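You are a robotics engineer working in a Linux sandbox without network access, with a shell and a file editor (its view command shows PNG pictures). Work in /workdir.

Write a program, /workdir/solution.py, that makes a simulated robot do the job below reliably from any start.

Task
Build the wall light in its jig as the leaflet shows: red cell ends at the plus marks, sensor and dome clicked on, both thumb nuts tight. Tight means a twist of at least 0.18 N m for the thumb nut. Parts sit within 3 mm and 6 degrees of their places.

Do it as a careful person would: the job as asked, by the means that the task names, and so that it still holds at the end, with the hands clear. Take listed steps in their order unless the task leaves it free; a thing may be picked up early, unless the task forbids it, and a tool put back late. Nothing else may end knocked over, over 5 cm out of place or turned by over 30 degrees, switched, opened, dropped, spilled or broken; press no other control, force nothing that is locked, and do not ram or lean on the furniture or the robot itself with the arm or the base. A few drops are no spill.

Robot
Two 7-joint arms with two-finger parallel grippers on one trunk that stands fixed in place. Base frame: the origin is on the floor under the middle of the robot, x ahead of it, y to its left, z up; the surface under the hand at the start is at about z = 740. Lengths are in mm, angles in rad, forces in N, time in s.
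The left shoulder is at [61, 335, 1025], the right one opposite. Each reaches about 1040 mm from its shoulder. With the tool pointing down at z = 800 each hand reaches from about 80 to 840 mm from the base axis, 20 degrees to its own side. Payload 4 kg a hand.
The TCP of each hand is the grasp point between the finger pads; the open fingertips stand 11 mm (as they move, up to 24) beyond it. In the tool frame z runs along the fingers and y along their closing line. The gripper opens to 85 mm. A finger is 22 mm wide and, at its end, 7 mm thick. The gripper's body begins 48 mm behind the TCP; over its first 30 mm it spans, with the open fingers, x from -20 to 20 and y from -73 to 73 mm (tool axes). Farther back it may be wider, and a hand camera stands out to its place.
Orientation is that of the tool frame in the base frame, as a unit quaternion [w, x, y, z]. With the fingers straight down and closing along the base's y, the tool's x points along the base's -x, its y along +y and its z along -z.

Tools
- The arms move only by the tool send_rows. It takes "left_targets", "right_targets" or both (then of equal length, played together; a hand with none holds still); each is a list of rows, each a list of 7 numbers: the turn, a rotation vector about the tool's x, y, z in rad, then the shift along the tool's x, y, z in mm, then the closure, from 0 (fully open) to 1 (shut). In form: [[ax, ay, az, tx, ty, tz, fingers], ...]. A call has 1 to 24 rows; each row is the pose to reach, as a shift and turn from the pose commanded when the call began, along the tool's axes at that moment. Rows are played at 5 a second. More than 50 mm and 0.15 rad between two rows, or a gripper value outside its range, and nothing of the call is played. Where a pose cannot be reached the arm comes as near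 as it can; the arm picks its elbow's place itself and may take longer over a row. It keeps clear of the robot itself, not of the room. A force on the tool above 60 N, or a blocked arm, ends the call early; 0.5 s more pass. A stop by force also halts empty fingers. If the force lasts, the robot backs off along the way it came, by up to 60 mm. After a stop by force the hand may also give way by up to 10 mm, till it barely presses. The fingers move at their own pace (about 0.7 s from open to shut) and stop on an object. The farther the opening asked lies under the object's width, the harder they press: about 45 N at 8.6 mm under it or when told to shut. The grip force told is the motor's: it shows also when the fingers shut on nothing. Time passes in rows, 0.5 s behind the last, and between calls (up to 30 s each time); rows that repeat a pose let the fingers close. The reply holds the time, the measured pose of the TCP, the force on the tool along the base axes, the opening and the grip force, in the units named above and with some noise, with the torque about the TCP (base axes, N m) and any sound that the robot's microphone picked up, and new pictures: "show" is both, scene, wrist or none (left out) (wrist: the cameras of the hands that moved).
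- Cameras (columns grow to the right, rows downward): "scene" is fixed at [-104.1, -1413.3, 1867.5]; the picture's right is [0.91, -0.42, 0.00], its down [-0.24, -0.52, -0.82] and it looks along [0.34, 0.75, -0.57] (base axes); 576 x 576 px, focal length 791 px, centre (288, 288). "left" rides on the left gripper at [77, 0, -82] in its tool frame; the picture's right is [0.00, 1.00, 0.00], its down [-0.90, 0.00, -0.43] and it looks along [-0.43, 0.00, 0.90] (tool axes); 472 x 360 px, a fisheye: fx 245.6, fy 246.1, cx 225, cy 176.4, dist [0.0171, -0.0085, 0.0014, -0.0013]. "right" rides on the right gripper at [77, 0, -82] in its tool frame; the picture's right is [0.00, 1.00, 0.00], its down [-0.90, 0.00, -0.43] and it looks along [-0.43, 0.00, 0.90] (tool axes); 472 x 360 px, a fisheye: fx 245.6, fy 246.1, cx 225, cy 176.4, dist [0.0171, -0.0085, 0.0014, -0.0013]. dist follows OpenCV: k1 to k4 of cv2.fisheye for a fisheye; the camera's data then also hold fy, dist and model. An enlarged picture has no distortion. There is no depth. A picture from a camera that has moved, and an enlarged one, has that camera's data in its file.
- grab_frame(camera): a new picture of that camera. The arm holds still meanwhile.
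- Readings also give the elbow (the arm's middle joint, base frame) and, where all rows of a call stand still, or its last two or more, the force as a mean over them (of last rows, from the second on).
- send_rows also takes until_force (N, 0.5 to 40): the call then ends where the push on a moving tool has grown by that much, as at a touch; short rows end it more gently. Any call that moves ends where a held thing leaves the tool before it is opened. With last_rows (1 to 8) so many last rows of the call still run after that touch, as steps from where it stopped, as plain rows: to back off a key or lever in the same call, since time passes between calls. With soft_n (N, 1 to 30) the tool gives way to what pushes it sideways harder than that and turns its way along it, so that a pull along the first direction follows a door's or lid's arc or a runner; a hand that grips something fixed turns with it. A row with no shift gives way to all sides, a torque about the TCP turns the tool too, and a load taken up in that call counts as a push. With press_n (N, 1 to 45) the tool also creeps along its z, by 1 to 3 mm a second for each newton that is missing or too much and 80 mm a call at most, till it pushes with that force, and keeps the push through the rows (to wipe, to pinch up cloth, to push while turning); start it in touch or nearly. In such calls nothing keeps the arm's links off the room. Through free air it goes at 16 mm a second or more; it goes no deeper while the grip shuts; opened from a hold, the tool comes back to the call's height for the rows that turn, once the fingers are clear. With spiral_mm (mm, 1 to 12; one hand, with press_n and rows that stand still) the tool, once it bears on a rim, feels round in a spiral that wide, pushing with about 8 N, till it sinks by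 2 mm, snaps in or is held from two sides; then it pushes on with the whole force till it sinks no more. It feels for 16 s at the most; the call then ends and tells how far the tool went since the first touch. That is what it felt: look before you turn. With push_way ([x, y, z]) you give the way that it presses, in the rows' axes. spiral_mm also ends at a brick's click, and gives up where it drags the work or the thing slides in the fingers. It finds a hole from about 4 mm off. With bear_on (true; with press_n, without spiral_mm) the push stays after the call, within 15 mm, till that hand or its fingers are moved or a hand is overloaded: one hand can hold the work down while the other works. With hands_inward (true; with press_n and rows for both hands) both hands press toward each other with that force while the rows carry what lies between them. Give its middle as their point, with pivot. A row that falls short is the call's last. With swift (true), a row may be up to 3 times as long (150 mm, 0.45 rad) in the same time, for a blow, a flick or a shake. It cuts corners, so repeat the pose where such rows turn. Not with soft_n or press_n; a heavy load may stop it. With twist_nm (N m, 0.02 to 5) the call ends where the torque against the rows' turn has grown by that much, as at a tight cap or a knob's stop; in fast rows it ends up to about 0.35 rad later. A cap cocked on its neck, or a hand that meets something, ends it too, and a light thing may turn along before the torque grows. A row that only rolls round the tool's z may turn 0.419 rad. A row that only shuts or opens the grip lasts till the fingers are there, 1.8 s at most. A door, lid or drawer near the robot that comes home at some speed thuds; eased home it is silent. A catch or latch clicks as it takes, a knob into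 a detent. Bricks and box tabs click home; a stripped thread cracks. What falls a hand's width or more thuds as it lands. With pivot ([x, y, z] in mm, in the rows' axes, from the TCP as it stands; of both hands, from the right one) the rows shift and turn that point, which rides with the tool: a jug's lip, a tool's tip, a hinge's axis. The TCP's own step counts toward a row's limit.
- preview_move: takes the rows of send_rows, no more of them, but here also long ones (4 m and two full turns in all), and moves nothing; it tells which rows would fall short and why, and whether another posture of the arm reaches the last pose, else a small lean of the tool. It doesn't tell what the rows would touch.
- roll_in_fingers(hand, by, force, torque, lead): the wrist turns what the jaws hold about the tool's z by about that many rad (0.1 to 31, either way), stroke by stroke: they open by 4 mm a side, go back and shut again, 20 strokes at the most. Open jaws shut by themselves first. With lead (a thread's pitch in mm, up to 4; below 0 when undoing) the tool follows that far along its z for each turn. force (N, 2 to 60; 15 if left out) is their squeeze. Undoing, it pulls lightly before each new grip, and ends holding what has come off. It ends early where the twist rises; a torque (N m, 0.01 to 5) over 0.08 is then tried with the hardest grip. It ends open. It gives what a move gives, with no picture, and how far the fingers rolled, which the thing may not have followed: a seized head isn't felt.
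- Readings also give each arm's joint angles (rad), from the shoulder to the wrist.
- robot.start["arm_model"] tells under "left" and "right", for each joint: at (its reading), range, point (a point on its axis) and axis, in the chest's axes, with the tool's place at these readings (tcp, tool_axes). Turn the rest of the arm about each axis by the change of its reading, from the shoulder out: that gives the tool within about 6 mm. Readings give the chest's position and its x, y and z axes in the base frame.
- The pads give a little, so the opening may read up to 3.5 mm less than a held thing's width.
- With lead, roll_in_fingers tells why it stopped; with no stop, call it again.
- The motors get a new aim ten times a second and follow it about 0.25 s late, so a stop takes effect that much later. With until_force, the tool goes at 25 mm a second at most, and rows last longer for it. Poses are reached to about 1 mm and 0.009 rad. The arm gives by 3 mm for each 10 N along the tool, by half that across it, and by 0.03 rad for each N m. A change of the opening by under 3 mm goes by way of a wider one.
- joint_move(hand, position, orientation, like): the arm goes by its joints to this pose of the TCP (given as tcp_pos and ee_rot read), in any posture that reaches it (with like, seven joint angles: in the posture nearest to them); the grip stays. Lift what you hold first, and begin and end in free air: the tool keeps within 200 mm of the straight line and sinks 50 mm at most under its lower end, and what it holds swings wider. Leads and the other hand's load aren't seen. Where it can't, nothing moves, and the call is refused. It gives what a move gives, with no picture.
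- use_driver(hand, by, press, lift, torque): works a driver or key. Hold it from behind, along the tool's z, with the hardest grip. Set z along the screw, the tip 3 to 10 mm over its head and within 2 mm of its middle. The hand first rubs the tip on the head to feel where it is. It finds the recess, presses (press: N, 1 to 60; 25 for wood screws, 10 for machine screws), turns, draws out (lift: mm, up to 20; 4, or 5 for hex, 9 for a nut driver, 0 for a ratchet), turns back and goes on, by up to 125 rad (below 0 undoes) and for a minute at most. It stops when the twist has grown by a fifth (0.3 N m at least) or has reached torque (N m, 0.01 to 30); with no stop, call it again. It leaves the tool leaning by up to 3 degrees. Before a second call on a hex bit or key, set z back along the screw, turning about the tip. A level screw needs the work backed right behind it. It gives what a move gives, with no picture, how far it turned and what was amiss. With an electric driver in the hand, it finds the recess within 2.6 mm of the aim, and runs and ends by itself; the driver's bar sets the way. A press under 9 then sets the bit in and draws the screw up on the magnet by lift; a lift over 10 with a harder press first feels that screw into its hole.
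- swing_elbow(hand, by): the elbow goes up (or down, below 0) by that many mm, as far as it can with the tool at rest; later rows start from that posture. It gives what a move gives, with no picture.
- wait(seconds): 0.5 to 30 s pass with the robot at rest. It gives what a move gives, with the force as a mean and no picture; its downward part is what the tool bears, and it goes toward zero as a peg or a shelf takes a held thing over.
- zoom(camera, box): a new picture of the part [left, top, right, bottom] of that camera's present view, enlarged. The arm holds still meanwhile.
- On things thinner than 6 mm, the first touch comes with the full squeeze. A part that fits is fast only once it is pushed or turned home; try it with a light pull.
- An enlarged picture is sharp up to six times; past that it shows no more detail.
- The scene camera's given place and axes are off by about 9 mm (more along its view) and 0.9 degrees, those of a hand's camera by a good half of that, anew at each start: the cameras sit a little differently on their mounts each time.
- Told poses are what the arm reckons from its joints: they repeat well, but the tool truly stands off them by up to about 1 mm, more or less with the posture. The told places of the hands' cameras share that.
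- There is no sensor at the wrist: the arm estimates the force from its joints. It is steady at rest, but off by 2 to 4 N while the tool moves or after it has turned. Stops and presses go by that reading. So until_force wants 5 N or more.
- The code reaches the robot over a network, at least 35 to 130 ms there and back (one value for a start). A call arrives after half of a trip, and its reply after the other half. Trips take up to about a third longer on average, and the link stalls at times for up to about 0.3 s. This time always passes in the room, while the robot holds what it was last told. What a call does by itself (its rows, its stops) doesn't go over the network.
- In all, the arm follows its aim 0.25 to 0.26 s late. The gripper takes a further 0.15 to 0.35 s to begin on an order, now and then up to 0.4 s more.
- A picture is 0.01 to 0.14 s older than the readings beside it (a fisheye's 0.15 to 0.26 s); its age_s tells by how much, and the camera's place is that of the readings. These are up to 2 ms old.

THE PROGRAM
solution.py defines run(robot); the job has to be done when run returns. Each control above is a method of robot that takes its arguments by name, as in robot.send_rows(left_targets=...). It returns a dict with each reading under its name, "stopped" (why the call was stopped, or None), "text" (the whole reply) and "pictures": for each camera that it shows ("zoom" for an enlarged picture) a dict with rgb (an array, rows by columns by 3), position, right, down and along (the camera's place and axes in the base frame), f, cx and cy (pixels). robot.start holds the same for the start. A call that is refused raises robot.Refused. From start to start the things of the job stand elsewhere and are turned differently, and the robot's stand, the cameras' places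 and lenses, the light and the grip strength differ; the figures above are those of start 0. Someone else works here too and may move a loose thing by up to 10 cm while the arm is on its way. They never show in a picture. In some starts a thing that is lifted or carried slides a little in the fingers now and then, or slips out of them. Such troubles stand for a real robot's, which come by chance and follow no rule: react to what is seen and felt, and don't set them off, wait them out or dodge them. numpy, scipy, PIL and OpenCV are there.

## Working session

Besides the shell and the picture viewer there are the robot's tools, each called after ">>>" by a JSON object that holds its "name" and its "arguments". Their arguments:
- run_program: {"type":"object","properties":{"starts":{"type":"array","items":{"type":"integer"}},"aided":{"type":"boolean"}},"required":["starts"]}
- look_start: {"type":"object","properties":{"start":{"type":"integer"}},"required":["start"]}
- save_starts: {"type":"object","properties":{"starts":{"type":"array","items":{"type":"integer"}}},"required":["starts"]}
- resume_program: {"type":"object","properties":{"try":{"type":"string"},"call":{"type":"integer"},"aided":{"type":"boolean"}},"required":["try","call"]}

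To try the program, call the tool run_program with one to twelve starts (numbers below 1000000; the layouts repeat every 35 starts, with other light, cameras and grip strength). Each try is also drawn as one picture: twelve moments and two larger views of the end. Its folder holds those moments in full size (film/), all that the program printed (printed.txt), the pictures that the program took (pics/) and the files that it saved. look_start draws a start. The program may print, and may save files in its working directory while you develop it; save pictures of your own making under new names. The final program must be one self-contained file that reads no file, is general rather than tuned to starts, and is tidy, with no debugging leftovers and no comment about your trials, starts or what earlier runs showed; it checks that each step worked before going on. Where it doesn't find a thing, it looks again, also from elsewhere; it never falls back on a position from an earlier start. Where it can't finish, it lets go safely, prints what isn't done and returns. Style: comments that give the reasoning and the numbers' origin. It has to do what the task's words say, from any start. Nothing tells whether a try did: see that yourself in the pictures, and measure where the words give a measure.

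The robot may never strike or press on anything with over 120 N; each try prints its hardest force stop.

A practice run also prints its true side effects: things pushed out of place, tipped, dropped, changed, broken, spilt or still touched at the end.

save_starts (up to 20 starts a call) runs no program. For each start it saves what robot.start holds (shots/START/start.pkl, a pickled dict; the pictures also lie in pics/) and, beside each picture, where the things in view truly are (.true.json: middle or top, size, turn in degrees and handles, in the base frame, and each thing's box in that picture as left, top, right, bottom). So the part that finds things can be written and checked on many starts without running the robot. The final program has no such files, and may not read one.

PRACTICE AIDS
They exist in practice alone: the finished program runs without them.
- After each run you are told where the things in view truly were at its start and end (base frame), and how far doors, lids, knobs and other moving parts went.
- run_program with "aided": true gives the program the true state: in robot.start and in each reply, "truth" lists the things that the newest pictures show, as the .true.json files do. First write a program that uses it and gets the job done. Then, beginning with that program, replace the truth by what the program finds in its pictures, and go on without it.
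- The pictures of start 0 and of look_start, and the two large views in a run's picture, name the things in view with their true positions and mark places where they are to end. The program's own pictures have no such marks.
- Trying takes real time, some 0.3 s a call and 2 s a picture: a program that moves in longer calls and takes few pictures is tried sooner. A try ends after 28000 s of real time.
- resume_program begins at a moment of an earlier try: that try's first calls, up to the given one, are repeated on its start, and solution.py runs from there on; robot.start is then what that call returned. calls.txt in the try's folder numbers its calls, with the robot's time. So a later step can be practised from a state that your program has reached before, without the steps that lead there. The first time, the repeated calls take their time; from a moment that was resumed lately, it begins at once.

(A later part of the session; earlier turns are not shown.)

```bash
cd /workdir; cat src/05_*.py src/06_*.py
```

```text
# -------------------------------------------------------------------------------------------- arms

class Failed(Exception):
    """A move didn't work out, and is worth another try; the message says what was seen or felt."""


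class Stuck(Exception):
    """The job can't go on."""


DOWN = pose(turn=(np.pi, 0, 0))  # fingers down, the camera toward +x
UPPER_ARM, FOREARM, HAND = 420.8, 314.4, 309.5  # between the joints of robot.start["arm_model"]
HUNTING = np.diag([0.5, 0.5, 0.6, 0.002, 0.002, 0.004]) ** 2  # how the tool strays about its aim


def hand_pose(position, yaw, lean=(0, 0, 0)):
    return pose(position, lean) @ flat(yaw=yaw) @ DOWN


def lean_and_yaw(hand):
    lean = swing(-UP, hand[:3, 2])
    return lean, yaw_of(pose(turn=-lean) @ hand)


def plumb(start, z, step=28):
    """Poses straight up or down to a height."""
    rise = z - start[2, 3]
    return [raised(start, height) for height in np.linspace(0, rise, int(np.ceil(abs(rise) / step)) + 1)[1:]]


class Link:
    """Calls the robot and listens to every reply: a part snaps as it clicks on, and pops as it comes off."""

    def __init__(self, robot):
        self.robot, self.clicks = robot, 0

    def __call__(self, control, **arguments):
        try:
            reply = getattr(self.robot, control)(**arguments)
        except self.robot.Refused as refusal:
            raise Failed(f'{control} was refused: {refusal}') from refusal
        for sound in re.findall('snap|pop', str(reply.get('heard'))):
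            self.clicks = max(self.clicks + (1 if sound == 'snap' else -1), 0)
        return reply


class Arm:
    """One arm with its gripper and camera. `pose` is the measured pose and `aim` the commanded one;
    `load` is the thing in its fingers and `held` that thing's pose in the tool frame."""

    def __init__(self, call, start, side):
        self.call, self.side = call, side
        self.sign = 1 if side == 'left' else -1
        self.shoulder = np.add(start['chest position'], start['arm_model'][side]['point'][1])
        self.note(start)
        self.aim, self.doubt, self.asked = self.pose, HUNTING.copy(), min(self.width, 85)
        self.load, self.held, self.shunned = None, None, []
        picture = start['pictures'].get(side) or call('grab_frame', camera=side)['pictures'][side]
        axes = Rotation.from_matrix(np.array([picture['right'], picture['down'], picture['along']]).T)
        self.mount = inv(self.pose) @ pose(picture['position'], axes.as_matrix())
        self.first_view = self.view(picture)

    def note(self, reply):
        def read(name):
            return np.array(reply[f'{self.side}_{name}'], float)
        self.pose = pose(read('tcp_pos'), Rotation.from_quat(np.roll(read('ee_rot'), -1)).as_matrix())
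        self.width, self.force = float(read('width')), read('contact_force')
        self.joints, self.elbow = read('joint angles'), read('elbow')
        return reply

    def view(self, picture):
        return View(picture, self.pose, self.width, self.mount)

    def frame(self):
        return self.view(self.call('grab_frame', camera=self.side)['pictures'][self.side])

    def zoom(self, points, margin):
        """A close-up that holds the points with so many mm round them, as far as the camera sees them."""
        seen = apply(inv(self.pose @ self.mount), points)
        seen = seen[norm(seen, axis=1) < norm(seen, axis=1).min() + 45]  # of a long part, the near end will do
        size = np.array(self.first_view.rgb.shape[1::-1])
        uv = np.clip(self.first_view.pixels(seen), 0, size)
        half = np.ptp(uv, axis=0).max() / 2 + margin * self.first_view.focal[0] / norm(seen.mean(0))
        half = int(np.clip(half, size[0] / 12, 140))  # past six times it shows no more
        middle = np.clip((uv.min(0) + uv.max(0)) / 2, half, size - half).astype(int)
        box = [*(middle - half).tolist(), *(middle + half).tolist()]
        return self.view(self.call('zoom', camera=self.side, box=box)['pictures']['zoom'])

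    def bearing(self, hand):
        """The direction from the shoulder to the wrist. The last joint is at zero when the yaw equals it."""
        wrist = apply(hand, (0, 0, -HAND)) - self.shoulder
        return np.arctan2(wrist[1], wrist[0])

    def strain(self, hand):
        """How awkward a pose is with the elbow up: 0 if easy, a few near the arm's limits, else infinite.
        Poses near one that has given trouble count as awkward too."""
        wrist = apply(hand, (0, 0, -HAND)) - self.shoulder
        span = norm(wrist)
        if not 260 < span < UPPER_ARM + FOREARM - 7 or hand[2, 2] > -0.7:
            return np.inf
        twist = abs(wrap(lean_and_yaw(hand)[1] - self.bearing(hand)))
        bend = norm(swing(wrist - self.highest_elbow(wrist), hand[:3, 2]))
        if twist > 2.95 or not 0.25 < bend < 1.98:  # a straight wrist is singular
            return np.inf
        across = -self.sign * hand[1, 3] - 0.5 * (hand[0, 3] - 350)  # toward the other arm at rest
        return (3 * ramp(span, 700, 728) + 2 * ramp(twist, 2.3, 2.95) + 2 * ramp(bend, 1.8, 1.98)
                + 2 * ramp(bend, 0.45, 0.25) + 2 * ramp(across, -100, 160) + 40 * ramp(across, 160, 220)
                + 5 * sum(close(hand, other, 50, 0.25) for other in self.shunned))

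    @staticmethod
    def highest_elbow(wrist):
        along = unit(wrist)
        out = (UPPER_ARM ** 2 - FOREARM ** 2 + wrist @ wrist) / (2 * norm(wrist))
        return out * along + np.sqrt(max(UPPER_ARM ** 2 - out ** 2, 0)) * unit(UP - along[2] * along)

    def rows(self, poses):
        steps = [inv(self.aim) @ at for at in poses]
        return [[*turn_of(step).tolist(), *step[:3, 3].tolist(), float(1 - self.asked / 85)] for step in steps]

    def follow(self, reply, goal, unsure=0.0):
        """Rows count from the commanded pose, which no reading tells. It is kept by dead reckoning and drawn
        toward the readings by a Kalman filter; `unsure` is how far, in mm, the call may have shifted it."""
        self.note(reply)
        back = inv(goal) @ self.aim
        carry = np.kron(np.eye(2), back[:3, :3])
        carry[:3, 3:] = np.cross(back[:3, 3], back[:3, :3], axis=0)
        off = inv(goal) @ self.pose
        off = np.r_[off[:3, 3], turn_of(off)]
        surprise = np.where(off ** 2 > 16 * np.diag(HUNTING), 4 * abs(off), 0)
        doubt = carry @ self.doubt @ carry.T + np.diag(surprise + np.repeat([0.05 + unsure, 0.0002], 3)) ** 2
        gain = doubt @ inv(doubt + HUNTING * (9 if unsure else 1))
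        self.aim, self.doubt = goal @ nudge(gain @ off), doubt - gain @ doubt
        return reply

    def play(self, poses, **how):
        for k in range(0, len(poses), 24):
            part = poses[k:k + 24]
            reply = self.note(self.call('send_rows', **{f'{self.side}_targets': self.rows(part)}, **how))
            if "row's line" in reply['text']:  # a touch leaves the commanded pose on the line, as far as the tool got
                self.follow(reply, raised(part[-1], self.pose[2, 3] - part[-1][2, 3]))
            elif reply['stopped']:
                self.follow(reply, self.pose, 3.0)
            else:
                self.follow(reply, part[-1], 3.0 * ('short by' in reply['text']))
            if reply['stopped'] or self.load and self.empty:
                break
        return reply

    @property
    def empty(self):
        return self.width < self.asked + 3

    def turning_to(self, goal):
        """The angle from the aim to a goal, the way round that the last joint's range allows, and a function
        that gives the pose at a position with a share of that turn done."""
        (lean, yaw), (new_lean, new_yaw) = lean_and_yaw(self.aim), lean_and_yaw(goal)
        change = wrap(new_yaw - yaw)
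        if not close(self.aim, goal, 100, 0.2):
            wound = self.bearing(self.aim) - self.sign * self.joints[6]
            change = self.bearing(goal) + wrap(new_yaw - self.bearing(goal)) - wound - wrap(yaw - wound)
        return (abs(change) + norm(new_lean - lean),
                lambda position, share: hand_pose(position, yaw + share * change, lean + share * (new_lean - lean)))

    def line(self, start, goal, step, turn):
        """Poses from a start, which is turned like the aim, to a goal, at most so far apart."""
        shift, (angle, turned) = goal[:3, 3] - start[:3, 3], self.turning_to(goal)
        count = int(max(norm(shift) / step, angle / turn)) + 1
        return [turned(start[:3, 3] + u * shift, u) for u in np.arange(1, count + 1) / count]

    def move(self, goal):
        self.play(self.line(self.aim, goal, 25, 0.1))

    def go(self, poses, **how):
        """Follow a long way through free air, and see that the hand arrives."""
        goal = poses[-1]
        reply = self.play(poses + [goal], **how)
        if self.load and self.empty:
            raise Failed(f'the {self.load.kind.name} left the fingers on the way')
        if not reply['stopped']:
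            self.lift_elbow()
            if not close(self.pose, goal, 6, 0.05) and close(self.pose, goal, 60, 1):
                self.move(goal)
        if not close(self.pose, goal, 12, 0.1):
            self.shunned.append(goal)
            raise Failed(f"the {self.side} arm did not arrive: {reply['stopped'] or 'it fell short'}")

    def travel(self, goal, height):
        """Up to a height of the TCP, across, and down to the goal. Swift rows cut corners unless repeated."""
        first, last = (raised(at, max(height - at[2, 3], 0)) for at in (self.aim, goal))
        self.go(plumb(self.aim, first[2, 3]) + [first] + self.line(first, last, 60, 0.3) + [last]
                + plumb(last, goal[2, 3]) + [goal], swift=True)

    def lift_elbow(self):
        """Turning the hand swings the elbow aside, toward the wall or the other arm: bring it back up."""
        top = self.shoulder + self.highest_elbow(apply(self.pose, (0, 0, -HAND)) - self.shoulder)
        if norm(top - self.elbow) > 190:
            with contextlib.suppress(Failed):
                self.note(self.call('swing_elbow', hand=self.side, by=float(top[2] - self.elbow[2] - 3)))

    def lower(self, goal, force, past=0.0):
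        """Go down to a pose, and so far past it, slowly at the end, till something resists. Gives the gap left."""
        start = self.aim[2, 3] - goal[2, 3]
        heights = np.r_[np.arange(start - 2, 6, -4.8), np.arange(min(start, 5), -past, -2.5), -past, -past]
        if not self.play([raised(goal, height) for height in heights], until_force=force)['stopped']:
            self.aim[2, 3] = goal[2, 3] - past  # in touch the arm gives, so the reading says nothing of the aim
        return self.pose[2, 3] - goal[2, 3]

    def set_opening(self, width):
        self.asked = float(np.clip(width, 0, 85))
        self.play([self.aim])

    def let_go(self):
        """Open just enough to clear the part, since its neighbours are near, and back off."""
        self.load = None
        self.set_opening(self.width + 5)
        rise = plumb(self.aim, self.pose[2, 3] + 45, 16)
        self.play(rise + rise[-1:])

    def roll(self, by, **how):
        """Turn the nut between the fingers; gives why it stopped, if it did."""
        reply = self.note(self.call('roll_in_fingers', hand=self.side, by=by, **how))
        self.aim, self.doubt, self.asked = self.pose, 9 * HUNTING, min(self.width, 85)
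        return reply['stopped'] or ''


# ---------------------------------------------------------------------------------- choosing a grip

HOVER = 55  # a part is looked at from so far above the gripping pose
LEAN = 0.6  # with more lean than this the hand's camera would come down on the bench


@functools.cache
def hand_points(width):
    """Points on the fingers, and on the underside of the body, the camera and the box across from it."""
    inner, tip = width / 2, tip_reach(width)
    sections = [(0, 11, 7), (4, 11, 7), (8, 11, 13), (14, 11, 13), (22, 11, 13), (30, 11, 14), (37, 19.5, 22), (45, 19.5, 31)]
    fingers = [(x, side * (inner + y), tip - back) for back, half, thick in sections for side in BOTH
               for x in np.linspace(-half, half, 7) for y in np.linspace(0, thick, 4)]
    body = [(x, y, -48) for x in np.linspace(-20, 20, 5) for y in np.linspace(-1, 1, 13) * max(62, inner + 31)]
    body += [(side * x, y, -64) for side in BOTH for x in range(35, 105, 11) for y in range(-24, 25, 12)]
    return np.array(fingers), np.array(body, float)


class Relief:
    """The heights of things round a spot, to tell how near a hand comes to them. `room` tells for points
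    how far they are from the leaflet and the walls."""

    def __init__(self, things, spot, half, table, room):
        self.chart, self.table, self.room = Chart(spot[:2] - half, spot[:2] + half, 1), table, room
        self.heights = {0: np.full(self.chart.size, table, np.float32)}
        solids = [apply(thing.pose, solid[2]) for thing in things for solid in thing.kind.shape.solids]
        for corners in sorted(solids, key=lambda corners: corners[:, 2].max()):
            self.chart.fill(self.heights[0], corners, corners[:, 2].max())

    def clearance(self, points, margin):
        """How far each point is above all that lies within a margin of it."""
        if margin not in self.heights:
            ring = cv2.getStructuringElement(cv2.MORPH_ELLIPSE, (2 * margin + 1,) * 2)
            self.heights[margin] = cv2.dilate(self.heights[0], ring)
        return points[..., 2] - self.chart.read(self.heights[margin], points)

    def crowding(self, hand, width):
        """0 with room to spare, a few when it gets tight, 30 or more where the hand would hit something."""
        fingers, body = (apply(hand, points) for points in hand_points(round(width)))
        return (sum(cost * ramp(self.clearance(fingers, margin).min(), 0, -1.5) for margin, cost in ((0, 30), (2, 3), (6, 1)))
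                + 40 * (self.clearance(body, 6).min() < 5)
                + 40 * ramp(self.room(np.r_[fingers, body]).min(), 8, -25) ** 2)


def alike(kind, at):
    """The poses in which a thing looks the same."""
    count = kind.ways or 24
    return [at @ flat(yaw=2 * np.pi * k / count) for k in range(count)]


def nearest_alike(kind, at, other):
    yaw = yaw_of(inv(at) @ other)
    return at @ flat(yaw=yaw - wrap(yaw, 2 * np.pi / kind.ways) if kind.ways else yaw)


@functools.cache
def grip_choices(kind):
    """(cost, the tool's pose in the part's frame), the plainest first."""
    grip, choices = GRIPS[kind], []

    def add(cost, slide, yaw, pitch, roll, aside, beyond=None):
        at = flat(slide, 0, grip.middle, yaw) @ pose(turn=(0, pitch, 0)) @ pose(turn=(roll, 0, 0)) @ DOWN
        # Leaning lowers a corner of a fingertip, so the hand rises by as much.
        drop = 10 * abs(at[2, 0]) + (grip.width / 2 + 8) * abs(at[2, 1]) * (kind is not STRIP)
        beyond = (grip.middle - grip.tips - drop) / -at[2, 2] if beyond is None else beyond
        choices.append((cost, at @ flat(aside, 0, beyond - tip_reach(grip.width))))
    for yaw in {CASE: (0, np.pi), CELL: (0, np.pi), BOARD: (0, np.pi / 2)}.get(kind, (0,)):
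        for slide, pitch, roll in itertools.product({0, grip.slide, -grip.slide}, np.linspace(-LEAN, LEAN, 13),
                                                    set(np.linspace(-1, 1, 9) * grip.roll)):
            add(2 * bool(slide) + 8 * abs(pitch) + 12 * pitch ** 2 + 30 * abs(roll), slide, yaw, pitch, roll, 0)
        add(5, 0, yaw, 0, 0, 0, 0.7)  # by the very tips, as a strip needs that lies flat on the mat
        if kind.radius < 40:  # from the side or from below, for a part that has tipped over
            for pitch, side, aside, beyond in itertools.product(np.arange(0.65, 2.7, 0.1), BOTH, (0, 6, -6), (6, 3.5, 1)):
                add(9 + 10 * pitch + abs(aside) / 6 - beyond / 2, 0, yaw, side * pitch, 0, aside, beyond)
    return sorted(choices, key=lambda choice: choice[0])


class Plan(typing.NamedTuple):
    cost: float
    arm: Arm
    hand: np.ndarray  # the tool's pose at the grip
    opening: float
    held: np.ndarray  # the part's pose in the tool's frame


def turning(arm, start, goal):
    """A small cost for turning the hand, which takes time."""
    first, last = (arm.bearing(at) + wrap(lean_and_yaw(at)[1] - arm.bearing(at)) for at in (start, goal))
    return 0.3 * abs(last - first)


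def plan_setting(arm, kind, held, start, seats, relief):
    """(cost, the tool's pose) to set down a part held this way. Of a tipped part, as far upright as the lean allows."""
    grip, options = GRIPS[kind], []
    for at in seats:
        hand = at @ inv(held)
        lean, yaw = lean_and_yaw(hand)
        if norm(lean) > LEAN + 0.04 and kind.radius < 40:
            hand = hand_pose((0, 0, 0), yaw, LEAN * unit(lean))
            points = apply(hand, np.r_[apply(held, kind.corners), hand_points(round(grip.width + 5))[0]])
            hand[:3, 3] = at[:3, 3] - (*(hand @ held)[:2, 3], points[:, 2].min())
        cost = arm.strain(raised(hand, grip.entry + 20))
        if cost < np.inf:
            cost += relief.crowding(hand, grip.width + 5) + turning(arm, start, hand)
        options.append((cost, hand))
    return min(options, key=lambda option: option[0])


def plan_grip(arms, thing, around, seats, at_seat, lean):
    """The easiest way to take a thing such that the same hand can set it on a seat, or None.
    `lean` is how far the fingers may be off the thing's own upright."""
    kind, best = thing.kind, None
    width = GRIPS[kind].width
    for plainness, grip in grip_choices(kind):
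        if best and plainness > best.cost:
            break
        for arm in arms if -grip[2, 2] > np.cos(lean) else ():
            options = []
            for at in alike(kind, thing.pose):
                hand = at @ grip
                strain = max(arm.strain(hand), arm.strain(raised(hand, HOVER)))
                if strain < np.inf and apply(hand, hand_points(round(width))[0])[:, 2].min() > around.table - 1.5:
                    options += [(strain + turning(arm, arm.pose, hand) + around.crowding(hand, width + spare) + 8 / spare,
                                 hand, width + spare) for spare in (18, 10, 6)]
            if options:
                cost, hand, opening = min(options, key=lambda option: option[0])
                cost += plainness + plan_setting(arm, kind, inv(grip), hand, seats, at_seat)[0]
                if cost < (best.cost if best else np.inf):
                    best = Plan(cost, arm, hand, opening, inv(grip))
    return best


def cheapest_way(points, cost):
    """The way from the first of these points to the second, through neighbours, with the least summed cost."""
    a, b = cKDTree(points).query_pairs(28, output_type='ndarray').T
    graph = sparse.coo_matrix(((norm(points[a] - points[b], axis=1) + 0.1) * (cost[a] + cost[b]), (a, b)), (len(points),) * 2)
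    following, way = sparse.csgraph.dijkstra(graph, False, 1, True)[1], [0]
    while way[-1] > 1 or len(way) == 1:
        way.append(max(following[way[-1]], 1))
    return points[way]


def plan_carry(arm, goal, relief):
    """Poses that take the load to above the goal. It stays low and over the bare mat as long as it can, so that
    it comes to no harm and does none if it slips, and the hand turns where it is well away from the leaflet."""
    ends = np.array([arm.aim[:3, 3], goal[:3, 3]])
    points = np.r_[ends, Chart(ends.min(0) - 180, ends.max(0) + 180, 12).points(0).reshape(-1, 3)]
    points[:, 2] = relief.table
    out = norm((points - arm.shoulder)[:, :2], axis=1)
    way = cheapest_way(points, 1 + 5 * ramp(-relief.clearance(points, 25), 0, 40) * (arm.load.kind.radius < 100)
                       + 5 * ramp(relief.room(points), 130, 30) + 20 * (out > max(*out[:2], 640)) + 20 * (points[:, 0] < 330))
    steps = norm(np.diff(way, axis=0), axis=1) + 0.1
    shares = steps * (0.05 + ramp(relief.room(way[1:]), 60, 130))
    shares /= shares.sum()
    angle, turned = arm.turning_to(goal)
    rows = np.r_[0, np.cumsum(np.maximum(steps / 26, angle * shares / 0.14))]
    samples = [np.interp(np.linspace(0, rows[-1], int(rows[-1]) + 2), rows, values)
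               for values in (way[:, 0], way[:, 1], np.r_[0, np.cumsum(shares)])]
    hands = np.array([turned((x, y, 0), share) for x, y, share in zip(*samples)])
    kind = arm.load.kind
    swept = apply(hands, np.concatenate([apply(arm.held, np.r_[kind.corners, kind.shape.edges[::4, 0]]), *hand_points(round(arm.width))]))
    # 23 mm clears every small part, even one that has been moved since it was seen.
    heights = np.maximum(9 - relief.clearance(swept, 14), relief.table + 23 - swept[..., 2]).max(1)
    heights = ndimage.grey_dilation(heights, structure=[-90, -60, -30, 0, 0, 0, -30, -60, -90], mode='nearest')
    return plumb(arm.aim, heights[0]) + [raised(hand, height) for hand, height in zip(hands, heights)]
```

```bash
cd /workdir; cat src/07_*.py; cat dev/hook.py
```

```text
# --------------------------------------------------------------------------------------- the bench

class Bench:
    """What lies where, and the looks that it takes to know."""

    def __init__(self, robot):
        self.call = Link(robot)
        self.arms = [Arm(self.call, robot.start, side) for side in ('left', 'right')]
        self.table = 740.0
        self.chart = Chart((180, -660), (1060, 720), 2)  # all that the hands can reach
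        self.room_map = np.full(self.chart.size, 1000.0)
        self.fixed, self.loose = [], []

    def carrier(self, kind):
        return next(thing for thing in self.fixed if thing.kind is kind)

    def relief(self, spot, but=None, half=200):
        things = [thing for thing in self.fixed + self.loose if thing is not but]
        return Relief(things, spot, half, self.table, functools.partial(self.chart.read, self.room_map))

    def covers(self, thing):
        """What may hide a thing from a camera."""
        return [(other.kind.shape, other.pose) for other in self.fixed + self.loose if other is not thing
                and other.pose[2, 3] + other.kind.height > thing.pose[2, 3] + 2
                and norm(other.middle - thing.middle) < other.kind.radius + thing.kind.radius + 30]

    def measure(self, view, thing, spread, spans):
        """A thing's pose in a close-up, and the match: above 1 where it is, under 0.6 where it is not."""
        at, support = fit([view], thing.kind.shape, thing.pose, spread, spans, self.covers(thing))
        if thing.kind is CELL:
            (plus, minus), = view.read(view.rgb, view.project(apply(at, [(26, 0, 18), (-26, 0, 18)]))[None]) @ (1, -1, 0)
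            at = at @ flat(yaw=np.pi * (minus > max(plus, 0) + 25))  # the edges hardly tell which end is red
        return at, support / thing.kind.crisp

    def park(self, arm):
        rest = hand_pose((300, 410 * arm.sign, 980), -1.2 * arm.sign)
        if not close(arm.pose, rest, 30, 1):
            arm.travel(rest, self.table + 120)

    def clear_of(self, arm):
        """Take the other arm out of this one's way."""
        self.park(self.arms[arm is self.arms[0]])

    def look_with_both(self, x, y, z, yaw, opening):
        routes = {}
        for arm in self.arms:
            arm.asked = opening
            routes[arm] = arm.line(arm.aim, hand_pose((x, arm.sign * y, z), -arm.sign * yaw), 60, 0.3)
        count = max(map(len, routes.values())) + 2
        reply = self.call('send_rows', swift=True, show='wrist', **{
            f'{arm.side}_targets': arm.rows(poses + poses[-1:] * (count - len(poses))) for arm, poses in routes.items()})
        for arm, poses in routes.items():
            arm.follow(reply, poses[-1])
        return [arm.view(reply['pictures'][arm.side]) for arm in self.arms]

    def survey(self):
        """Look over the whole bench, find how the cameras truly sit on the hands, and list the things."""
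        rounds = [[arm.first_view for arm in self.arms], self.look_with_both(400, 300, 990, 2.9, 0)]
        pads = [arm.zoom(apply(arm.pose @ PAD_SIDE, PADS.edges[:, 0]), 14) for arm in self.arms]
        for arm, close_up in zip(self.arms, pads):
            arm.mount = mount_from_pads(close_up)
        rounds.append(self.look_with_both(670, 410, 960, 1.7, 85))

        def find(wanted):
            for pair in rounds:
                for arm, view in zip(self.arms, pair):
                    view.pose = view.hand @ arm.mount
            return find_things(sum(rounds, []), wanted, self.chart, self.table)
        for x, y, yaw in ((670, 170, 1.9), (520, 200, 1.2), (400, 250, 0.5)):
            rounds.append(self.look_with_both(x, y, 960, yaw, 85))
            jigs = [jig for jig in find({JIG: 1}) if jig.score > 1.2]
            if jigs:
                break
        else:
            raise Stuck('the jig is nowhere to be seen')
        heights = []
        for arm, close_up, views in zip(self.arms, pads, zip(*rounds)):
            arm.mount, at = calibrate(close_up, views, jigs[0].pose, arm.mount)
            heights.append(at[2, 3] - RESTS_AT[JIG])
        self.table = np.mean(heights)
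        found = find(KIT) + jigs
        for kind, count in KIT.items():
            (self.loose if kind in GRIPS else self.fixed).extend([thing for thing in found if thing.kind is kind][:count])
        jig = self.carrier(JIG)
        jig.pose = min(alike(JIG, jig.pose), key=lambda at: at[1, 0])  # the leaflet has the board's bay on the right
        self.map_room(sum(rounds, []))

    def map_room(self, views):
        """What is neither mat nor a known thing, and runs off the chart, is the leaflet's stand or a wall."""
        other = (colours(top_view(views, self.chart, self.table))['mat'] < 0.5).astype(np.uint8)
        for thing in self.fixed + self.loose:
            self.chart.fill(other, apply(thing.pose, thing.kind.corners + 8 * np.sign(thing.kind.corners)), 0)
        _, patches = cv2.connectedComponents(cv2.morphologyEx(other, cv2.MORPH_OPEN, np.ones((25, 25))))
        tall = np.isin(patches, patches[-1]) & (patches > 0) & (self.chart.points(0)[..., 0] > 350)
        self.room_map = self.chart.cell * (ndimage.distance_transform_edt(~tall) - ndimage.distance_transform_edt(tall))

    def look_down(self, spot, earlier=()):
        """Bring a camera over a spot, well away from where the earlier views were taken. Gives its arm."""
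        def cost(option):
            arm, hand = option
            eye = (hand @ arm.mount)[:3, 3]
            return (arm.strain(hand) + turning(arm, arm.aim, hand) + norm(hand[:3, 3] - arm.aim[:3, 3]) / 300
                    + 6 * norm(hand[:2, 2]) + 20 * ramp(self.chart.read(self.room_map, hand[:3, 3]), 110, 40)
                    + sum(15 * ramp(norm(eye - view.pose[:3, 3]), 130, 30) for view in earlier))
        arm, hand = min(((arm, hand_pose((*spot[:2], self.table), yaw, lean * np.cross(unit(spot - arm.shoulder), UP))
                          @ flat(25, 0, -200)) for arm in self.arms for yaw in np.arange(12) * np.pi / 6
                         for lean in (0, 0.25, 0.5)), key=cost)
        if cost((arm, hand)) > 40:
            raise Failed('no hand can look at that spot')
        self.clear_of(arm)
        arm.asked = 85
        arm.travel(hand, self.table + 120)
        return arm

    def examine(self, kind, spot):
        """Look at a spot from two sides for a thing of this kind that isn't known yet, however it lies."""
        relief = self.relief(spot)
        top = self.table - relief.clearance(np.r_[spot[:2], self.table], 25)
        heights = np.arange(self.table + 1, min(top, self.table + 58) + min(kind.radius, 35), 3)
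        spot, views = np.r_[spot[:2], heights.mean()], []
        for _ in range(2):
            arm = self.look_down(spot, views)
            views.append(arm.zoom(spot[None], kind.radius + 45) if kind.radius < 100 else arm.frame())

        def possible(thing):
            points = np.r_[thing.points, apply(thing.pose, kind.corners)]
            return (points[:, 2].min() > self.table - 3 and relief.clearance(points, 2).min() < 3.5 and not any(
                other.kind.radius < 2 * kind.radius and norm(other.middle - thing.middle) < 8 for other in self.fixed + self.loose))
        thing = locate(views, kind, spot, heights, self.covers(Thing(kind, flat(*spot[:2], self.table))), possible)
        if thing and kind is CELL and abs(thing.pose[2, 0]) < 0.9:  # its roll about its own axis is no matter
            along = thing.pose[:3, 0]
            across = unit(np.cross(UP, along))
            thing.pose = pose(thing.middle, np.c_[along, across, np.cross(along, across)]) @ flat(z=-9)
        if thing and tilt_of(thing.pose) < 3 / kind.radius and abs(thing.pose[2, 3] - self.table) < 2.5:
            thing.pose = flat(*thing.middle[:2], self.table, yaw_of(thing.pose))
        return thing

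    def search_for(self, kind, trail):
        """Find a thing that has gone astray: along its trail, then all over the mat, then on the jig."""
        jig = self.carrier(JIG)
        trail = np.array(trail[::-1] or [jig.middle])

        def thinned(spots, distance):
            kept = []
            for spot in spots:
                if all(norm((spot - other)[:2]) > distance for other in kept):
                    kept.append(spot)
                    yield spot

        def nearest_first(spots):
            return sorted(spots, key=lambda spot: norm((trail - spot)[:, :2], axis=1).min())

        def on_the_mat(middle):
            try:
                view, chart = self.look_down(middle).frame(), Chart(middle - 230, middle + 230, 2)
            except Failed:
                return []
            things = self.fixed + self.loose
            upright = [new.middle for new in find_things([view], {kind: KIT[kind]}, chart, self.table) if new.score > 1.3
                       and not any(old.kind is not RACK and old.covers(new.middle) for old in things)]
            return nearest_first(upright + strange_spots(view, kind, things, chart, self.table))

        def suspects():
            far = []
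            for middle in thinned(trail, 170):
                for spot in on_the_mat(middle):
                    if norm((trail - spot)[:, :2], axis=1).min() < 115:
                        yield spot
                    else:
                        far.append(spot)
            yield from (spot for spot in trail if any(thing.covers(spot, 10) for thing in self.fixed + self.loose))
            yield from far
            yield from nearest_first(apply(jig.pose, [(x, 0, 0) for x in range(-125, 126, 50)]))
            for middle in nearest_first(np.array([(x, y, self.table) for x in (360, 680) for y in range(-450, 560, 250)])):
                yield from on_the_mat(middle)
        for spot in itertools.islice(thinned(suspects(), 22 + kind.radius / 4), 40):
            with contextlib.suppress(Failed):
                thing = self.examine(kind, spot)
                if thing:
                    self.loose.append(thing)
                    return
        raise Stuck(f'a {kind.name} is nowhere to be seen')


# ======== development logging (not part of the final program)
import pickle as _pk, time as _time, traceback as _tb, builtins as _bi, os as _os
np.set_printoptions(suppress=True, precision=2, linewidth=220)
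_out = open('out.txt', 'w'); _V = []; _F = []; _N = [0, 0.0]; _R = []
def _say(*a): _bi.print(f'[{_N[0]} {_N[1]:.0f}]', *a, file=_out, flush=True)
def print(*a): _say('PRINT', *a)
def _six(T): return f'{T[:3,3].round(2)} {(turn_of(T)*1000).round().astype(int)}'
class _Robot:
    def __init__(s, r): s._r = r; s.start = r.start; s.Refused = r.Refused
    def __getattr__(s, n):
        f = getattr(s._r, n)
        def g(**k):
            _N[0] += 1; r = f(**k); _R.append((n, k, r)); _N[1] = r.get('time', _N[1]) or _N[1]
            ex = [l for l in r['text'].split('\n') if l and not l.startswith(('time', 'left_', 'right_', 'chest', 'left joints allow', 'right joints allow'))]
            if ex and n not in ('zoom', 'grab_frame') and not k.get('show'): _say('   >', n, {a: b for a, b in k.items() if 'targets' not in a and a != 'push_way'}, ' / '.join(ex)[:400])
            return r
        return g
def _wrap(obj, name, after=None, before=None):
    f = obj[name] if isinstance(obj, dict) else getattr(obj, name, None)
    if f is None: return
    def g(*a, **k):
        b = before(*a, **k) if before else None
        r = f(*a, **k)
        if after: after(r, b, *a, **k)
        return r
    obj.__setitem__(name, g) if isinstance(obj, dict) else setattr(obj, name, g)
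def _view(v, b, arm, pic): v.id = len(_V); _V.append(dict(pic=pic, hand=v.hand, width=v.width, mount=arm.mount, side=arm.side, call=_N[0]))
_wrap(Arm, 'view', _view)
def _state(job): return [(t.kind.name, t.pose, t in job.fixed) for t in job.fixed + job.loose]
def _meas(r, g, job, view, thing, spread, spans=None):
    _F.append(dict(view=view.id, kind=thing.kind.name, guess=g, at=r[0], match=r[1], spread=spread, spans=spans, others=[(t.kind.name, t.pose) for t in job.fixed + job.loose if t is not thing]))
    _say(f'  fit#{len(_F)-1} v{view.id} {thing.kind.name} m={r[1]:.2f} d={_six(inv(g) @ r[0])} z={r[0][2,3]:.1f}')
_wrap(Job, 'measure', _meas, lambda job, view, thing, *a, **k: thing.pose)
_wrap(Job, 'pick', lambda r, b, job, t, p: _say(f'  gripped w={p.arm.width} dheld={_six(inv(p.held) @ p.arm.held)} F={p.arm.force}'))
_wrap(Job, 'inspect', None, lambda job, t, p: _say(f'PICK {t.kind.name} {t.middle.round()} tilt={np.degrees(tilt_of(t.pose)):.0f} {p.arm.side} cost={p.cost:.1f} open={p.opening:.0f} lean={np.degrees(lean_and_yaw(inv(p.held))[0]).round()} yaw={np.degrees(lean_and_yaw(p.hand)[1]):.0f}'))
_wrap(Job, 'survey', lambda r, b, job: (_say('SURVEY', round(job.table, 1), ' '.join(f'{t.kind.name.split()[-1]}({t.middle[0]:.0f},{t.middle[1]:.0f}){t.score:.1f}' for t in job.fixed + job.loose))))
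_wrap(Arm, 'lower', lambda r, b, arm, goal, *a, **k: _say(f'  lowered err={(arm.pose[:3,3]-goal[:3,3]).round(1)} {(turn_of(arm.pose @ inv(goal))*1000).round().astype(int)} F={arm.force}'))
_wrap(Arm, 'roll', lambda r, b, arm, *a, **k: _say(f'  rolled d={(arm.pose[:3,3]-b).round(1)} F={arm.force} T={_R[-1][2][arm.side+"_torque"]}'), lambda arm, *a, **k: arm.pose[:3, 3])
_wrap(Job, 'insert', lambda r, b, job, arm, step, *a: _say(f'INSERT {step.kind.name} ok={r} calls={_N[0]-b}'), lambda *a: _N[0])
_wrap(Job, 'check_hold', lambda r, b, job, arm, v: _say(f'  hold d={_six(inv(nearest_alike(arm.load.kind, b, arm.held)) @ arm.held)}'), lambda job, arm, v: arm.held)
_wrap(Job, 'put_down', None, lambda job, arm, spots: _say('PUTDOWN', spots[0][:3, 3].round()))
_wrap(Job, 'look_at_seat', lambda r, b, job, arm, t, step: _say(f'SEAT {t.kind.name} shows={r} sits={job.sits(t, step)} off={_six(inv(nearest_alike(t.kind, job.seat(step), t.pose)) @ t.pose)}'))
_X = []
def _exam(r, b, job, kind, spot):
    _X.append(dict(views=[len(_V) - 2, len(_V) - 1], kind=kind.name, spot=spot, things=_state(job), table=job.table, at=r and r.pose, truth=_R[-1][2].get('truth')))
    _say(f'EXAMINE#{len(_X)-1} v{len(_V)-1} {kind.name} {spot.round()} ->', r and f'{r.middle.round(1)} tilt={np.degrees(tilt_of(r.pose)):.0f} m={r.score-1:.2f}', f'cpu={_time.process_time()-b:.0f}')
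_wrap(Job, 'examine', _exam, lambda *a: _time.process_time())
_S = {}; _ALL = list(STEPS)
def _snap(job, step, *a):
    k = _ALL.index(step); things = job.fixed + job.loose
    _say(f'STEP {k} {step.kind.name}')
    _S[_N[0]] = dict(things=_state(job), scores=[t.score for t in things], done={_ALL.index(s): things.index(t) for s, t in job.done.items()}, clicks=job.call.clicks, tight=[_ALL.index(s) for s in job.tight], arms=[(a.mount, a.asked) for a in job.arms], table=job.table, room=job.room_map)
_wrap(Job, 'attempt', None, _snap)
_wrap(Arm, 'lift_elbow', lambda r, b, arm: _N[0] > b[0] and _say('  elbow', b[1], '->', arm.elbow), lambda arm: (_N[0], arm.elbow))
RESUME = None  # (run, call number in out.txt)
def _restore(job, snap):
    kinds = {k.name: k for k in KIT}
    job.table, job.room_map, job.call.clicks, job.tight = snap['table'], snap['room'], snap['clicks'], {_ALL[k] for k in snap['tight']}
    for a, s in zip(job.arms, snap['arms']): a.mount, a.asked = s
    for (n, p, fx), sc in zip(snap['things'], snap['scores']): (job.fixed if fx else job.loose).append(Thing(kinds[n], p, sc))
    job.done = {_ALL[k]: job.fixed[i] for k, i in snap['done'].items()}
_run = run
def run(robot):
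    t0 = _time.time()
    try:
        if RESUME:
            Job.survey = lambda job: _restore(job, _pk.load(open(f'/workdir/runs/{RESUME[0]}/log.pkl', 'rb'))['snaps'][RESUME[1]])
        _run(_Robot(robot))
    except Exception:
        _say(_tb.format_exc())
    finally:
        _say('END real', round(_time.time() - t0), 'cpu', round(_time.process_time())); _pk.dump(dict(views=_V, fits=_F, snaps=_S, calls=_R, start=robot.start, exams=_X), open('log.pkl', 'wb'))
```

```bash
cd /workdir; cat src/08_*.py
```

```text
# ----------------------------------------------------------------------------------------- the job

class Step(typing.NamedTuple):
    """A part, and where it sits on its carrier. `clicks` is how many parts are clicked on once it is."""
    kind: Kind
    carrier: Kind
    x: float
    z: float
    clicks: int = 0


STEPS = [Step(CASE, JIG, 0, 0),
         Step(BOARD, CASE, 104.8, 4), *[Step(CELL, CASE, x, 4) for x in BAYS],
         Step(STRIP, CASE, 0, 25),
         Step(SENSOR, STRIP, 0, 1.6, 1),
         *[Step(CUP, STRIP, x, 1.6) for x in sorted(LEDS)],
         *[Step(LENS, STRIP, x, 9.6) for x in (-65, 65)],
         Step(HOOD, CASE, 0, 12),
         Step(DOME, HOOD, 0, 37, 2), *[Step(NUT, HOOD, x, 37) for x in STUDS]]


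class Job(Bench):
    def __init__(self, robot):
        super().__init__(robot)
        self.done, self.tight = {}, set()
        self.trail = []  # where the part in hand has been
        self.disturbed = False  # whether something may have fallen on the lamp

    def seat(self, step):
        return self.carrier(step.carrier).pose @ flat(step.x, 0, step.z)

    def sits(self, thing, step):
        """Whether a thing is in its seat, with a margin to the 3 mm and 6 degrees asked, and fast if it has to be."""
        return (thing.kind is step.kind and self.call.clicks >= step.clicks and (step.kind is not NUT or step in self.tight)
                and close(thing.pose, nearest_alike(step.kind, self.seat(step), thing.pose), 2.7, 0.085))

    # ---- taking a part

    def free_spot(self, thing):
        """Poses on an empty bit of the mat in front of the jig, which both arms reach with ease."""
        kind, jig = thing.kind, self.carrier(JIG)
        yaws = (np.pi / 2, -np.pi / 2) if kind.radius > 100 else np.arange(12) * np.pi / 6
        spots = Chart((340, -160), np.array((jig.middle[0] - 100, 140)), 10).points(self.table).reshape(-1, 3)
        outline = np.concatenate([apply(flat(yaw=yaw), kind.shape.edges[::15, 0]) for yaw in yaws])[:, :2]
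        others = cKDTree(np.concatenate([other.points[:, :2] for other in self.fixed + self.loose if other is not thing]))
        room = others.query(spots[:, None, :2] + outline)[0].min(1)
        spot = spots[np.argmax(np.minimum(room, 50) - norm(spots - thing.middle, axis=1) / 50 - abs(spots[:, 1]) / 40)]
        return [flat(*spot, yaw) for yaw in yaws]

    def choose(self, step):
        """The thing to take next, how, and where to put it down if it can't go straight to its seat.
        What has fallen on the jig comes first."""
        strays = [thing for thing in self.loose if self.carrier(JIG).covers(thing.middle)]
        things = sorted(strays, key=lambda thing: thing.points[:, 2].max())[-1:]
        options = []
        for stop_over in (False, True):
            for thing in things or [thing for thing in self.loose if thing.kind is step.kind]:
                if stop_over:
                    seats, lean = self.free_spot(thing), np.pi
                elif thing.kind is step.kind and tilt_of(thing.pose) < 0.35:
                    seats, lean = alike(step.kind, self.seat(step)), 0.05 if step.kind is NUT else LEAN + 0.03
                else:
                    continue
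                spot = seats[0][:3, 3]
                plan = plan_grip(self.arms, thing, self.relief(thing.middle, thing), seats, self.relief(spot, thing), lean)
                if plan:
                    doubt, detour = 10 * ramp(thing.score, 1.6, 1.2), 6 + 100 * (norm(spot - thing.middle) < 40)
                    options.append((plan.cost + doubt + detour * stop_over, thing, plan, seats if stop_over else None))
            if any(option[0] < (8 if step.kind.radius < 100 else 30) for option in options):
                break
        return min(options, key=lambda option: option[0], default=[None] * 4)[1:]

    def inspect(self, thing, plan):
        """Look at a thing from above its grip. True if it lies as planned."""
        arm, kind = plan.arm, thing.kind
        self.clear_of(arm)
        arm.asked = plan.opening
        arm.travel(raised(plan.hand, HOVER), self.table + 115)
        planned = thing.pose = plan.hand @ plan.held
        view = arm.zoom(thing.points, 14)
        if tilt_of(planned) > 0.03 and kind is not CELL:
            spread, spans = (2, 2, 2, 0.03, 0.03, 0.03), (3, 3, 3, 0, 0, 0)
        else:  # from afar the turn of the two square parts is unsure, and a cell may lie askew on its rack
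            turn = np.pi / kind.ways if kind in (BOARD, SENSOR) else 6 / kind.radius * bool(kind.ways)
            spread = (9, 9, 4, 0, 0.1, turn) if kind is CELL else (9, 9, 1, 0.003, 0.003, turn)
            spans = (10, 10, 0, 0, 0, turn)
        at, match = self.measure(view, thing, spread, spans)
        if match < 0.8:
            raise Failed(f'the {kind.name} is not where it was seen')
        thing.pose, thing.score = at, 2.5
        return norm(apply(at, kind.corners) - apply(planned, kind.corners), axis=1).max() < 7

    def pick(self, thing, plan):
        arm, kind, grip = plan.arm, thing.kind, GRIPS[thing.kind]
        hand = thing.pose @ inv(plan.held)
        if not close(arm.aim, hand, np.inf, 0.1):
            arm.move(raised(hand, HOVER - 15))
        flat_strip = kind is STRIP and apply(hand, (0, 0, tip_reach(grip.width)))[2] < self.table + 2
        if arm.lower(hand, 9, past=2.0 * flat_strip) > 3:
            arm.shunned.append(hand)
            raise Failed(f'the fingers met something above the {kind.name}')
        arm.set_opening(grip.width - 9)  # the full squeeze
        if abs(arm.width - grip.width) > 4.5:
            raise Failed(f'the fingers closed to {arm.width:.0f} mm where the {kind.name} was')
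        held = inv(arm.pose) @ thing.pose
        thing.pose = arm.pose @ flat(y=-apply(held, (0, 0, grip.middle))[1]) @ held  # the fingers centre it
        if tilt_of(thing.pose) < 0.35:
            spread = (2, 0.5, 0.4, 0.005 * (kind is not CELL), 0.005, 0.03 * bool(kind.ways))
            thing.pose, match = self.measure(arm.zoom(thing.points, 6), thing, spread, (5, 1, 0, 0, 0, 0))
            if match < 0.6:
                raise Failed(f'the {kind.name} does not show between the fingers as it should')
        arm.load, arm.held = thing, inv(arm.pose) @ thing.pose

    def carry(self, arm, goal, descend=True):
        """Take the load to a goal, or to as low above it as is safe from all sides."""
        poses = plan_carry(arm, goal, self.relief(arm.pose[:3, 3] / 2 + goal[:3, 3] / 2, arm.load, 700))
        if descend or poses[-1][2, 3] < goal[2, 3]:
            poses += plumb(poses[-1], goal[2, 3])
        try:
            arm.go(poses)
        finally:
            reached = np.argmin([norm(at[:3, 3] - arm.pose[:3, 3]) for at in poses])
            self.trail += [(at @ arm.held)[:3, 3] for at in poses[:reached + 1]]
            arm.load.pose = arm.pose @ arm.held

    def put_down(self, arm, spots):
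        thing, spot = arm.load, spots[0][:3, 3]
        _, hand = plan_setting(arm, thing.kind, arm.held, arm.pose, spots, self.relief(spot, thing))
        self.carry(arm, raised(hand, 20))
        arm.lower(hand, 6, past=1)
        thing.pose = hand @ arm.held
        arm.let_go()
        if tilt_of(thing.pose) < 0.6:  # from there it falls on its foot
            thing.pose = flat(*thing.pose[:2, 3], self.table, yaw_of(thing.pose))
        else:
            self.loose.remove(thing)
            self.search_for(thing.kind, [spot])

    # ---- seating a part

    def aim(self, arm, step):
        """Bring the part near its seat and measure both from one spot, so that the errors of arm and camera
        cancel. Gives the hand's pose that seats the part."""
        thing, kind, carrier = arm.load, step.kind, self.carrier(step.carrier)
        seat = self.seat(step)
        _, hand = plan_setting(arm, kind, arm.held, arm.pose, alike(kind, seat), self.relief(seat[:3, 3], thing))
        above = raised(hand, GRIPS[kind].entry + 20)
        spot = apply(seat, [(x, y, 0) for x in np.linspace(-1, 1, 15) * (kind.radius + 10) for y in (-27, 27)])
        if kind.radius > 40:  # a long part would hide its seat, so it is held to one side
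            sides = [flat(85 * side, -kind.radius / 3 * np.sign(hand[1, 0])) @ above for side in BOTH]
            self.carry(arm, min(sides, key=lambda at: arm.strain(at) + abs(at[0, 3] - arm.pose[0, 3]) / 100), False)
            views = [arm.zoom(thing.points, 6), arm.zoom(spot, 15)]
        else:
            self.carry(arm, above)
            views = [arm.zoom(np.r_[thing.points, spot], 4)]
        self.check_hold(arm, views[0])
        at, match = self.measure(views[-1], carrier, (2, 2, 1, 0.002, 0.002, 0.01), (3, 3, 1, 0, 0, 0))
        if match < 0.6:
            raise Failed(f'the {carrier.kind.name} does not show as it should')
        carrier.pose = flat(*at[:3, 3], yaw_of(at))
        seat = at @ flat(step.x, 0, step.z)
        if kind is NUT:  # the stud has play in the hood's hole
            seat = fit(views, STUD.shape, seat, (0.7, 0.7, 0.2, 0, 0, 0), (1.5, 1.5, 0, 0, 0, 0), [(NUT.shape, thing.pose)])[0]
        return nearest_alike(kind, seat, thing.pose) @ inv(arm.held)

    def check_hold(self, arm, view):
        """Measure the part in the hand anew. Its depth and pitch show poorly, so they are kept unless it has slid."""
        thing, kind = arm.load, arm.load.kind
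        roll, turn = kind is not CELL, 0.03 * bool(kind.ways)
        level = pose(turn=(0, 0, yaw_of(inv(arm.held)))) if not kind.ways else np.eye(4)
        thing.pose = arm.pose @ arm.held @ level
        kept, match = self.measure(view, thing, (1, 0.5, 0.3, 0.005 * roll, 0.005, turn), None)
        slid, better = self.measure(view, thing, (5, 1, 5, 0.05 * roll, 0.2, turn), (6, 1, 6, 0, 8 / (kind.radius + 15), 0))
        if max(match, better) < 0.6:
            raise Failed(f'the {kind.name} does not show in the hand as it should')
        thing.pose = slid if better > match + 0.08 else kept
        arm.held = inv(arm.pose) @ thing.pose

    def insert(self, arm, step, hand, radius):
        """Lower the part into its seat. Where it catches on a rim, lift it a little and try round about."""
        arm.move(raised(hand, arm.aim[2, 3] - hand[2, 3]))
        allowed = 8 if step.kind is NUT else 1.7  # a nut slides down the stud's tip to 6 mm above the hood
        for x, y, _ in [(0, 0, 0), (0, 0, 0), *disc(2 * radius, 0, n=6)[[0, 3, 1, 4, 2, 5]]]:
            goal = flat(x, y) @ hand
            if arm.aim[2, 3] - hand[2, 3] < GRIPS[step.kind].entry + 10:
                arm.move(raised(goal, arm.pose[2, 3] - hand[2, 3] + 2.5))
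            gap = arm.lower(goal, 9 if step.clicks else 7, past=5 if step.clicks else 2)
            if arm.empty or (self.call.clicks >= step.clicks if step.clicks else gap < allowed):
                return True
        return False

    def screw(self, arm, step, hand):
        arm.load = None
        for _ in range(4):
            why = arm.roll(31, torque=0.3, lead=0.9)
            if 'twist' in why:
                self.tight.add(step)
                return
            if why:
                raise Failed(f'the nut did not go on: {why}')

    def look_at_seat(self, arm, thing, step):
        """Measure a part and its carrier in one close-up. True if the part shows there."""
        kind, carrier = step.kind, self.carrier(step.carrier)
        view = arm.zoom(thing.points, 18)
        at, match = self.measure(view, carrier, (1.5, 1.5, 1, 0.002, 0.002, 0.008), (2, 2, 0, 0, 0, 0))
        if match > 0.8:
            carrier.pose = flat(*at[:3, 3], yaw_of(at))
        spread = (2, 2, 1.5, 0.03 * (kind is not CELL), 0.03, 0.05 * bool(kind.ways))
        thing.pose, match = self.measure(view, thing, spread, (2, 2, 0, 0, 0, 0))
        return match > 0.7

    def place(self, arm, step):
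        thing = arm.load
        for radius in (0.8, 1.6):
            hand = self.aim(arm, step)
            if self.insert(arm, step, hand, radius):
                break
        else:
            raise Failed(f'the {step.kind.name} does not go into its seat')
        self.trail.append(self.seat(step)[:3, 3])
        thing.pose = arm.pose @ arm.held
        if step.kind is NUT:
            self.screw(arm, step, hand)
            thing.pose = hand @ arm.held
        arm.let_go()
        if not self.look_at_seat(arm, thing, step):
            raise Failed(f'the {step.kind.name} does not show in its seat')

    # ---- mishaps

    def recover(self, arm, thing):
        """Set down what is still in the hand, or else look for it."""
        self.disturbed |= any(self.carrier(JIG).covers(spot, thing.kind.radius) for spot in self.trail[1:])
        if arm.load and not arm.empty:
            with contextlib.suppress(Failed):
                self.put_down(arm, self.free_spot(thing))
                return
        arm.let_go()
        self.loose.remove(thing)
        self.search_for(thing.kind, self.trail)

    def undo(self, step):
        """Count a part as loose again, with all that lies on it."""
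        thing = self.done[step]
        for other in STEPS[STEPS.index(step):]:
            upper = self.done.get(other)
            if upper and (upper.covers(thing.middle) or thing.covers(upper.middle)):
                if other in self.tight or self.call.clicks >= other.clicks > 0:
                    raise Stuck(f'the {step.kind.name} is out of place, and the {other.kind.name} is already fast')
                self.fixed.remove(upper)
                self.loose.append(self.done.pop(other))

    def review(self):
        """After a fall on the lamp, see whether the parts that lie open are still in their seats."""
        self.disturbed = False
        for step, thing in list(self.done.items()):
            above = [self.done[other] for other in STEPS[STEPS.index(step) + 1:] if other in self.done]
            if step.kind in (BOARD, CELL, CUP, LENS) and not any(other.covers(thing.middle) for other in above):
                if not (self.look_at_seat(self.look_down(thing.middle), thing, step) and self.sits(thing, step)):
                    print(f'A {step.kind.name} has left its seat.')
                    self.undo(step)
                    self.loose.remove(thing)
                    self.search_for(step.kind, [thing.middle])

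    def attempt(self, step):
        """Move one thing, toward getting this step done."""
        if self.disturbed and not any(self.carrier(JIG).covers(thing.middle) for thing in self.loose):
            self.review()
            return
        thing, plan, spots = self.choose(step)
        if not thing:
            self.loose = [thing for thing in self.loose if thing.kind is not step.kind]
            self.search_for(step.kind, [])
            return
        self.trail = [thing.middle]
        try:
            if self.inspect(thing, plan):
                self.pick(thing, plan)
                if spots:
                    self.put_down(plan.arm, spots)
                else:
                    self.place(plan.arm, step)
        except Failed as trouble:
            print(f'Trying again: {trouble}.')
            self.recover(plan.arm, thing)

    def next_step(self):
        for step in STEPS:
            if step in self.done and self.call.clicks < step.clicks:
                print(f'The {step.kind.name} has popped off.')
                self.undo(step)
            if step not in self.done:
                thing = next((thing for thing in self.loose if self.sits(thing, step)), None)
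                if not thing:
                    return step
                self.loose.remove(thing)
                self.fixed.append(thing)
                self.done[step] = thing
        return None

    def build(self):
        self.survey()
        tries = dict.fromkeys(STEPS, 0)
        while step := self.next_step():
            tries[step] += 1
            if tries[step] > 14:
                raise Stuck(f'the {step.kind.name} would not go in place')
            self.attempt(step)

    def withdraw(self):
        for arm in self.arms:
            with contextlib.suppress(Failed, Stuck):
                if arm.load:
                    self.put_down(arm, self.free_spot(arm.load))
            with contextlib.suppress(Failed):
                self.park(arm)


def run(robot):
    job = Job(robot)
    try:
        job.build()
        print('The wall light is built.')
    except (Failed, Stuck) as trouble:
        print(f'Giving up: {trouble}. Not done:', ', '.join(step.kind.name for step in STEPS if step not in job.done))
    job.withdraw()
```

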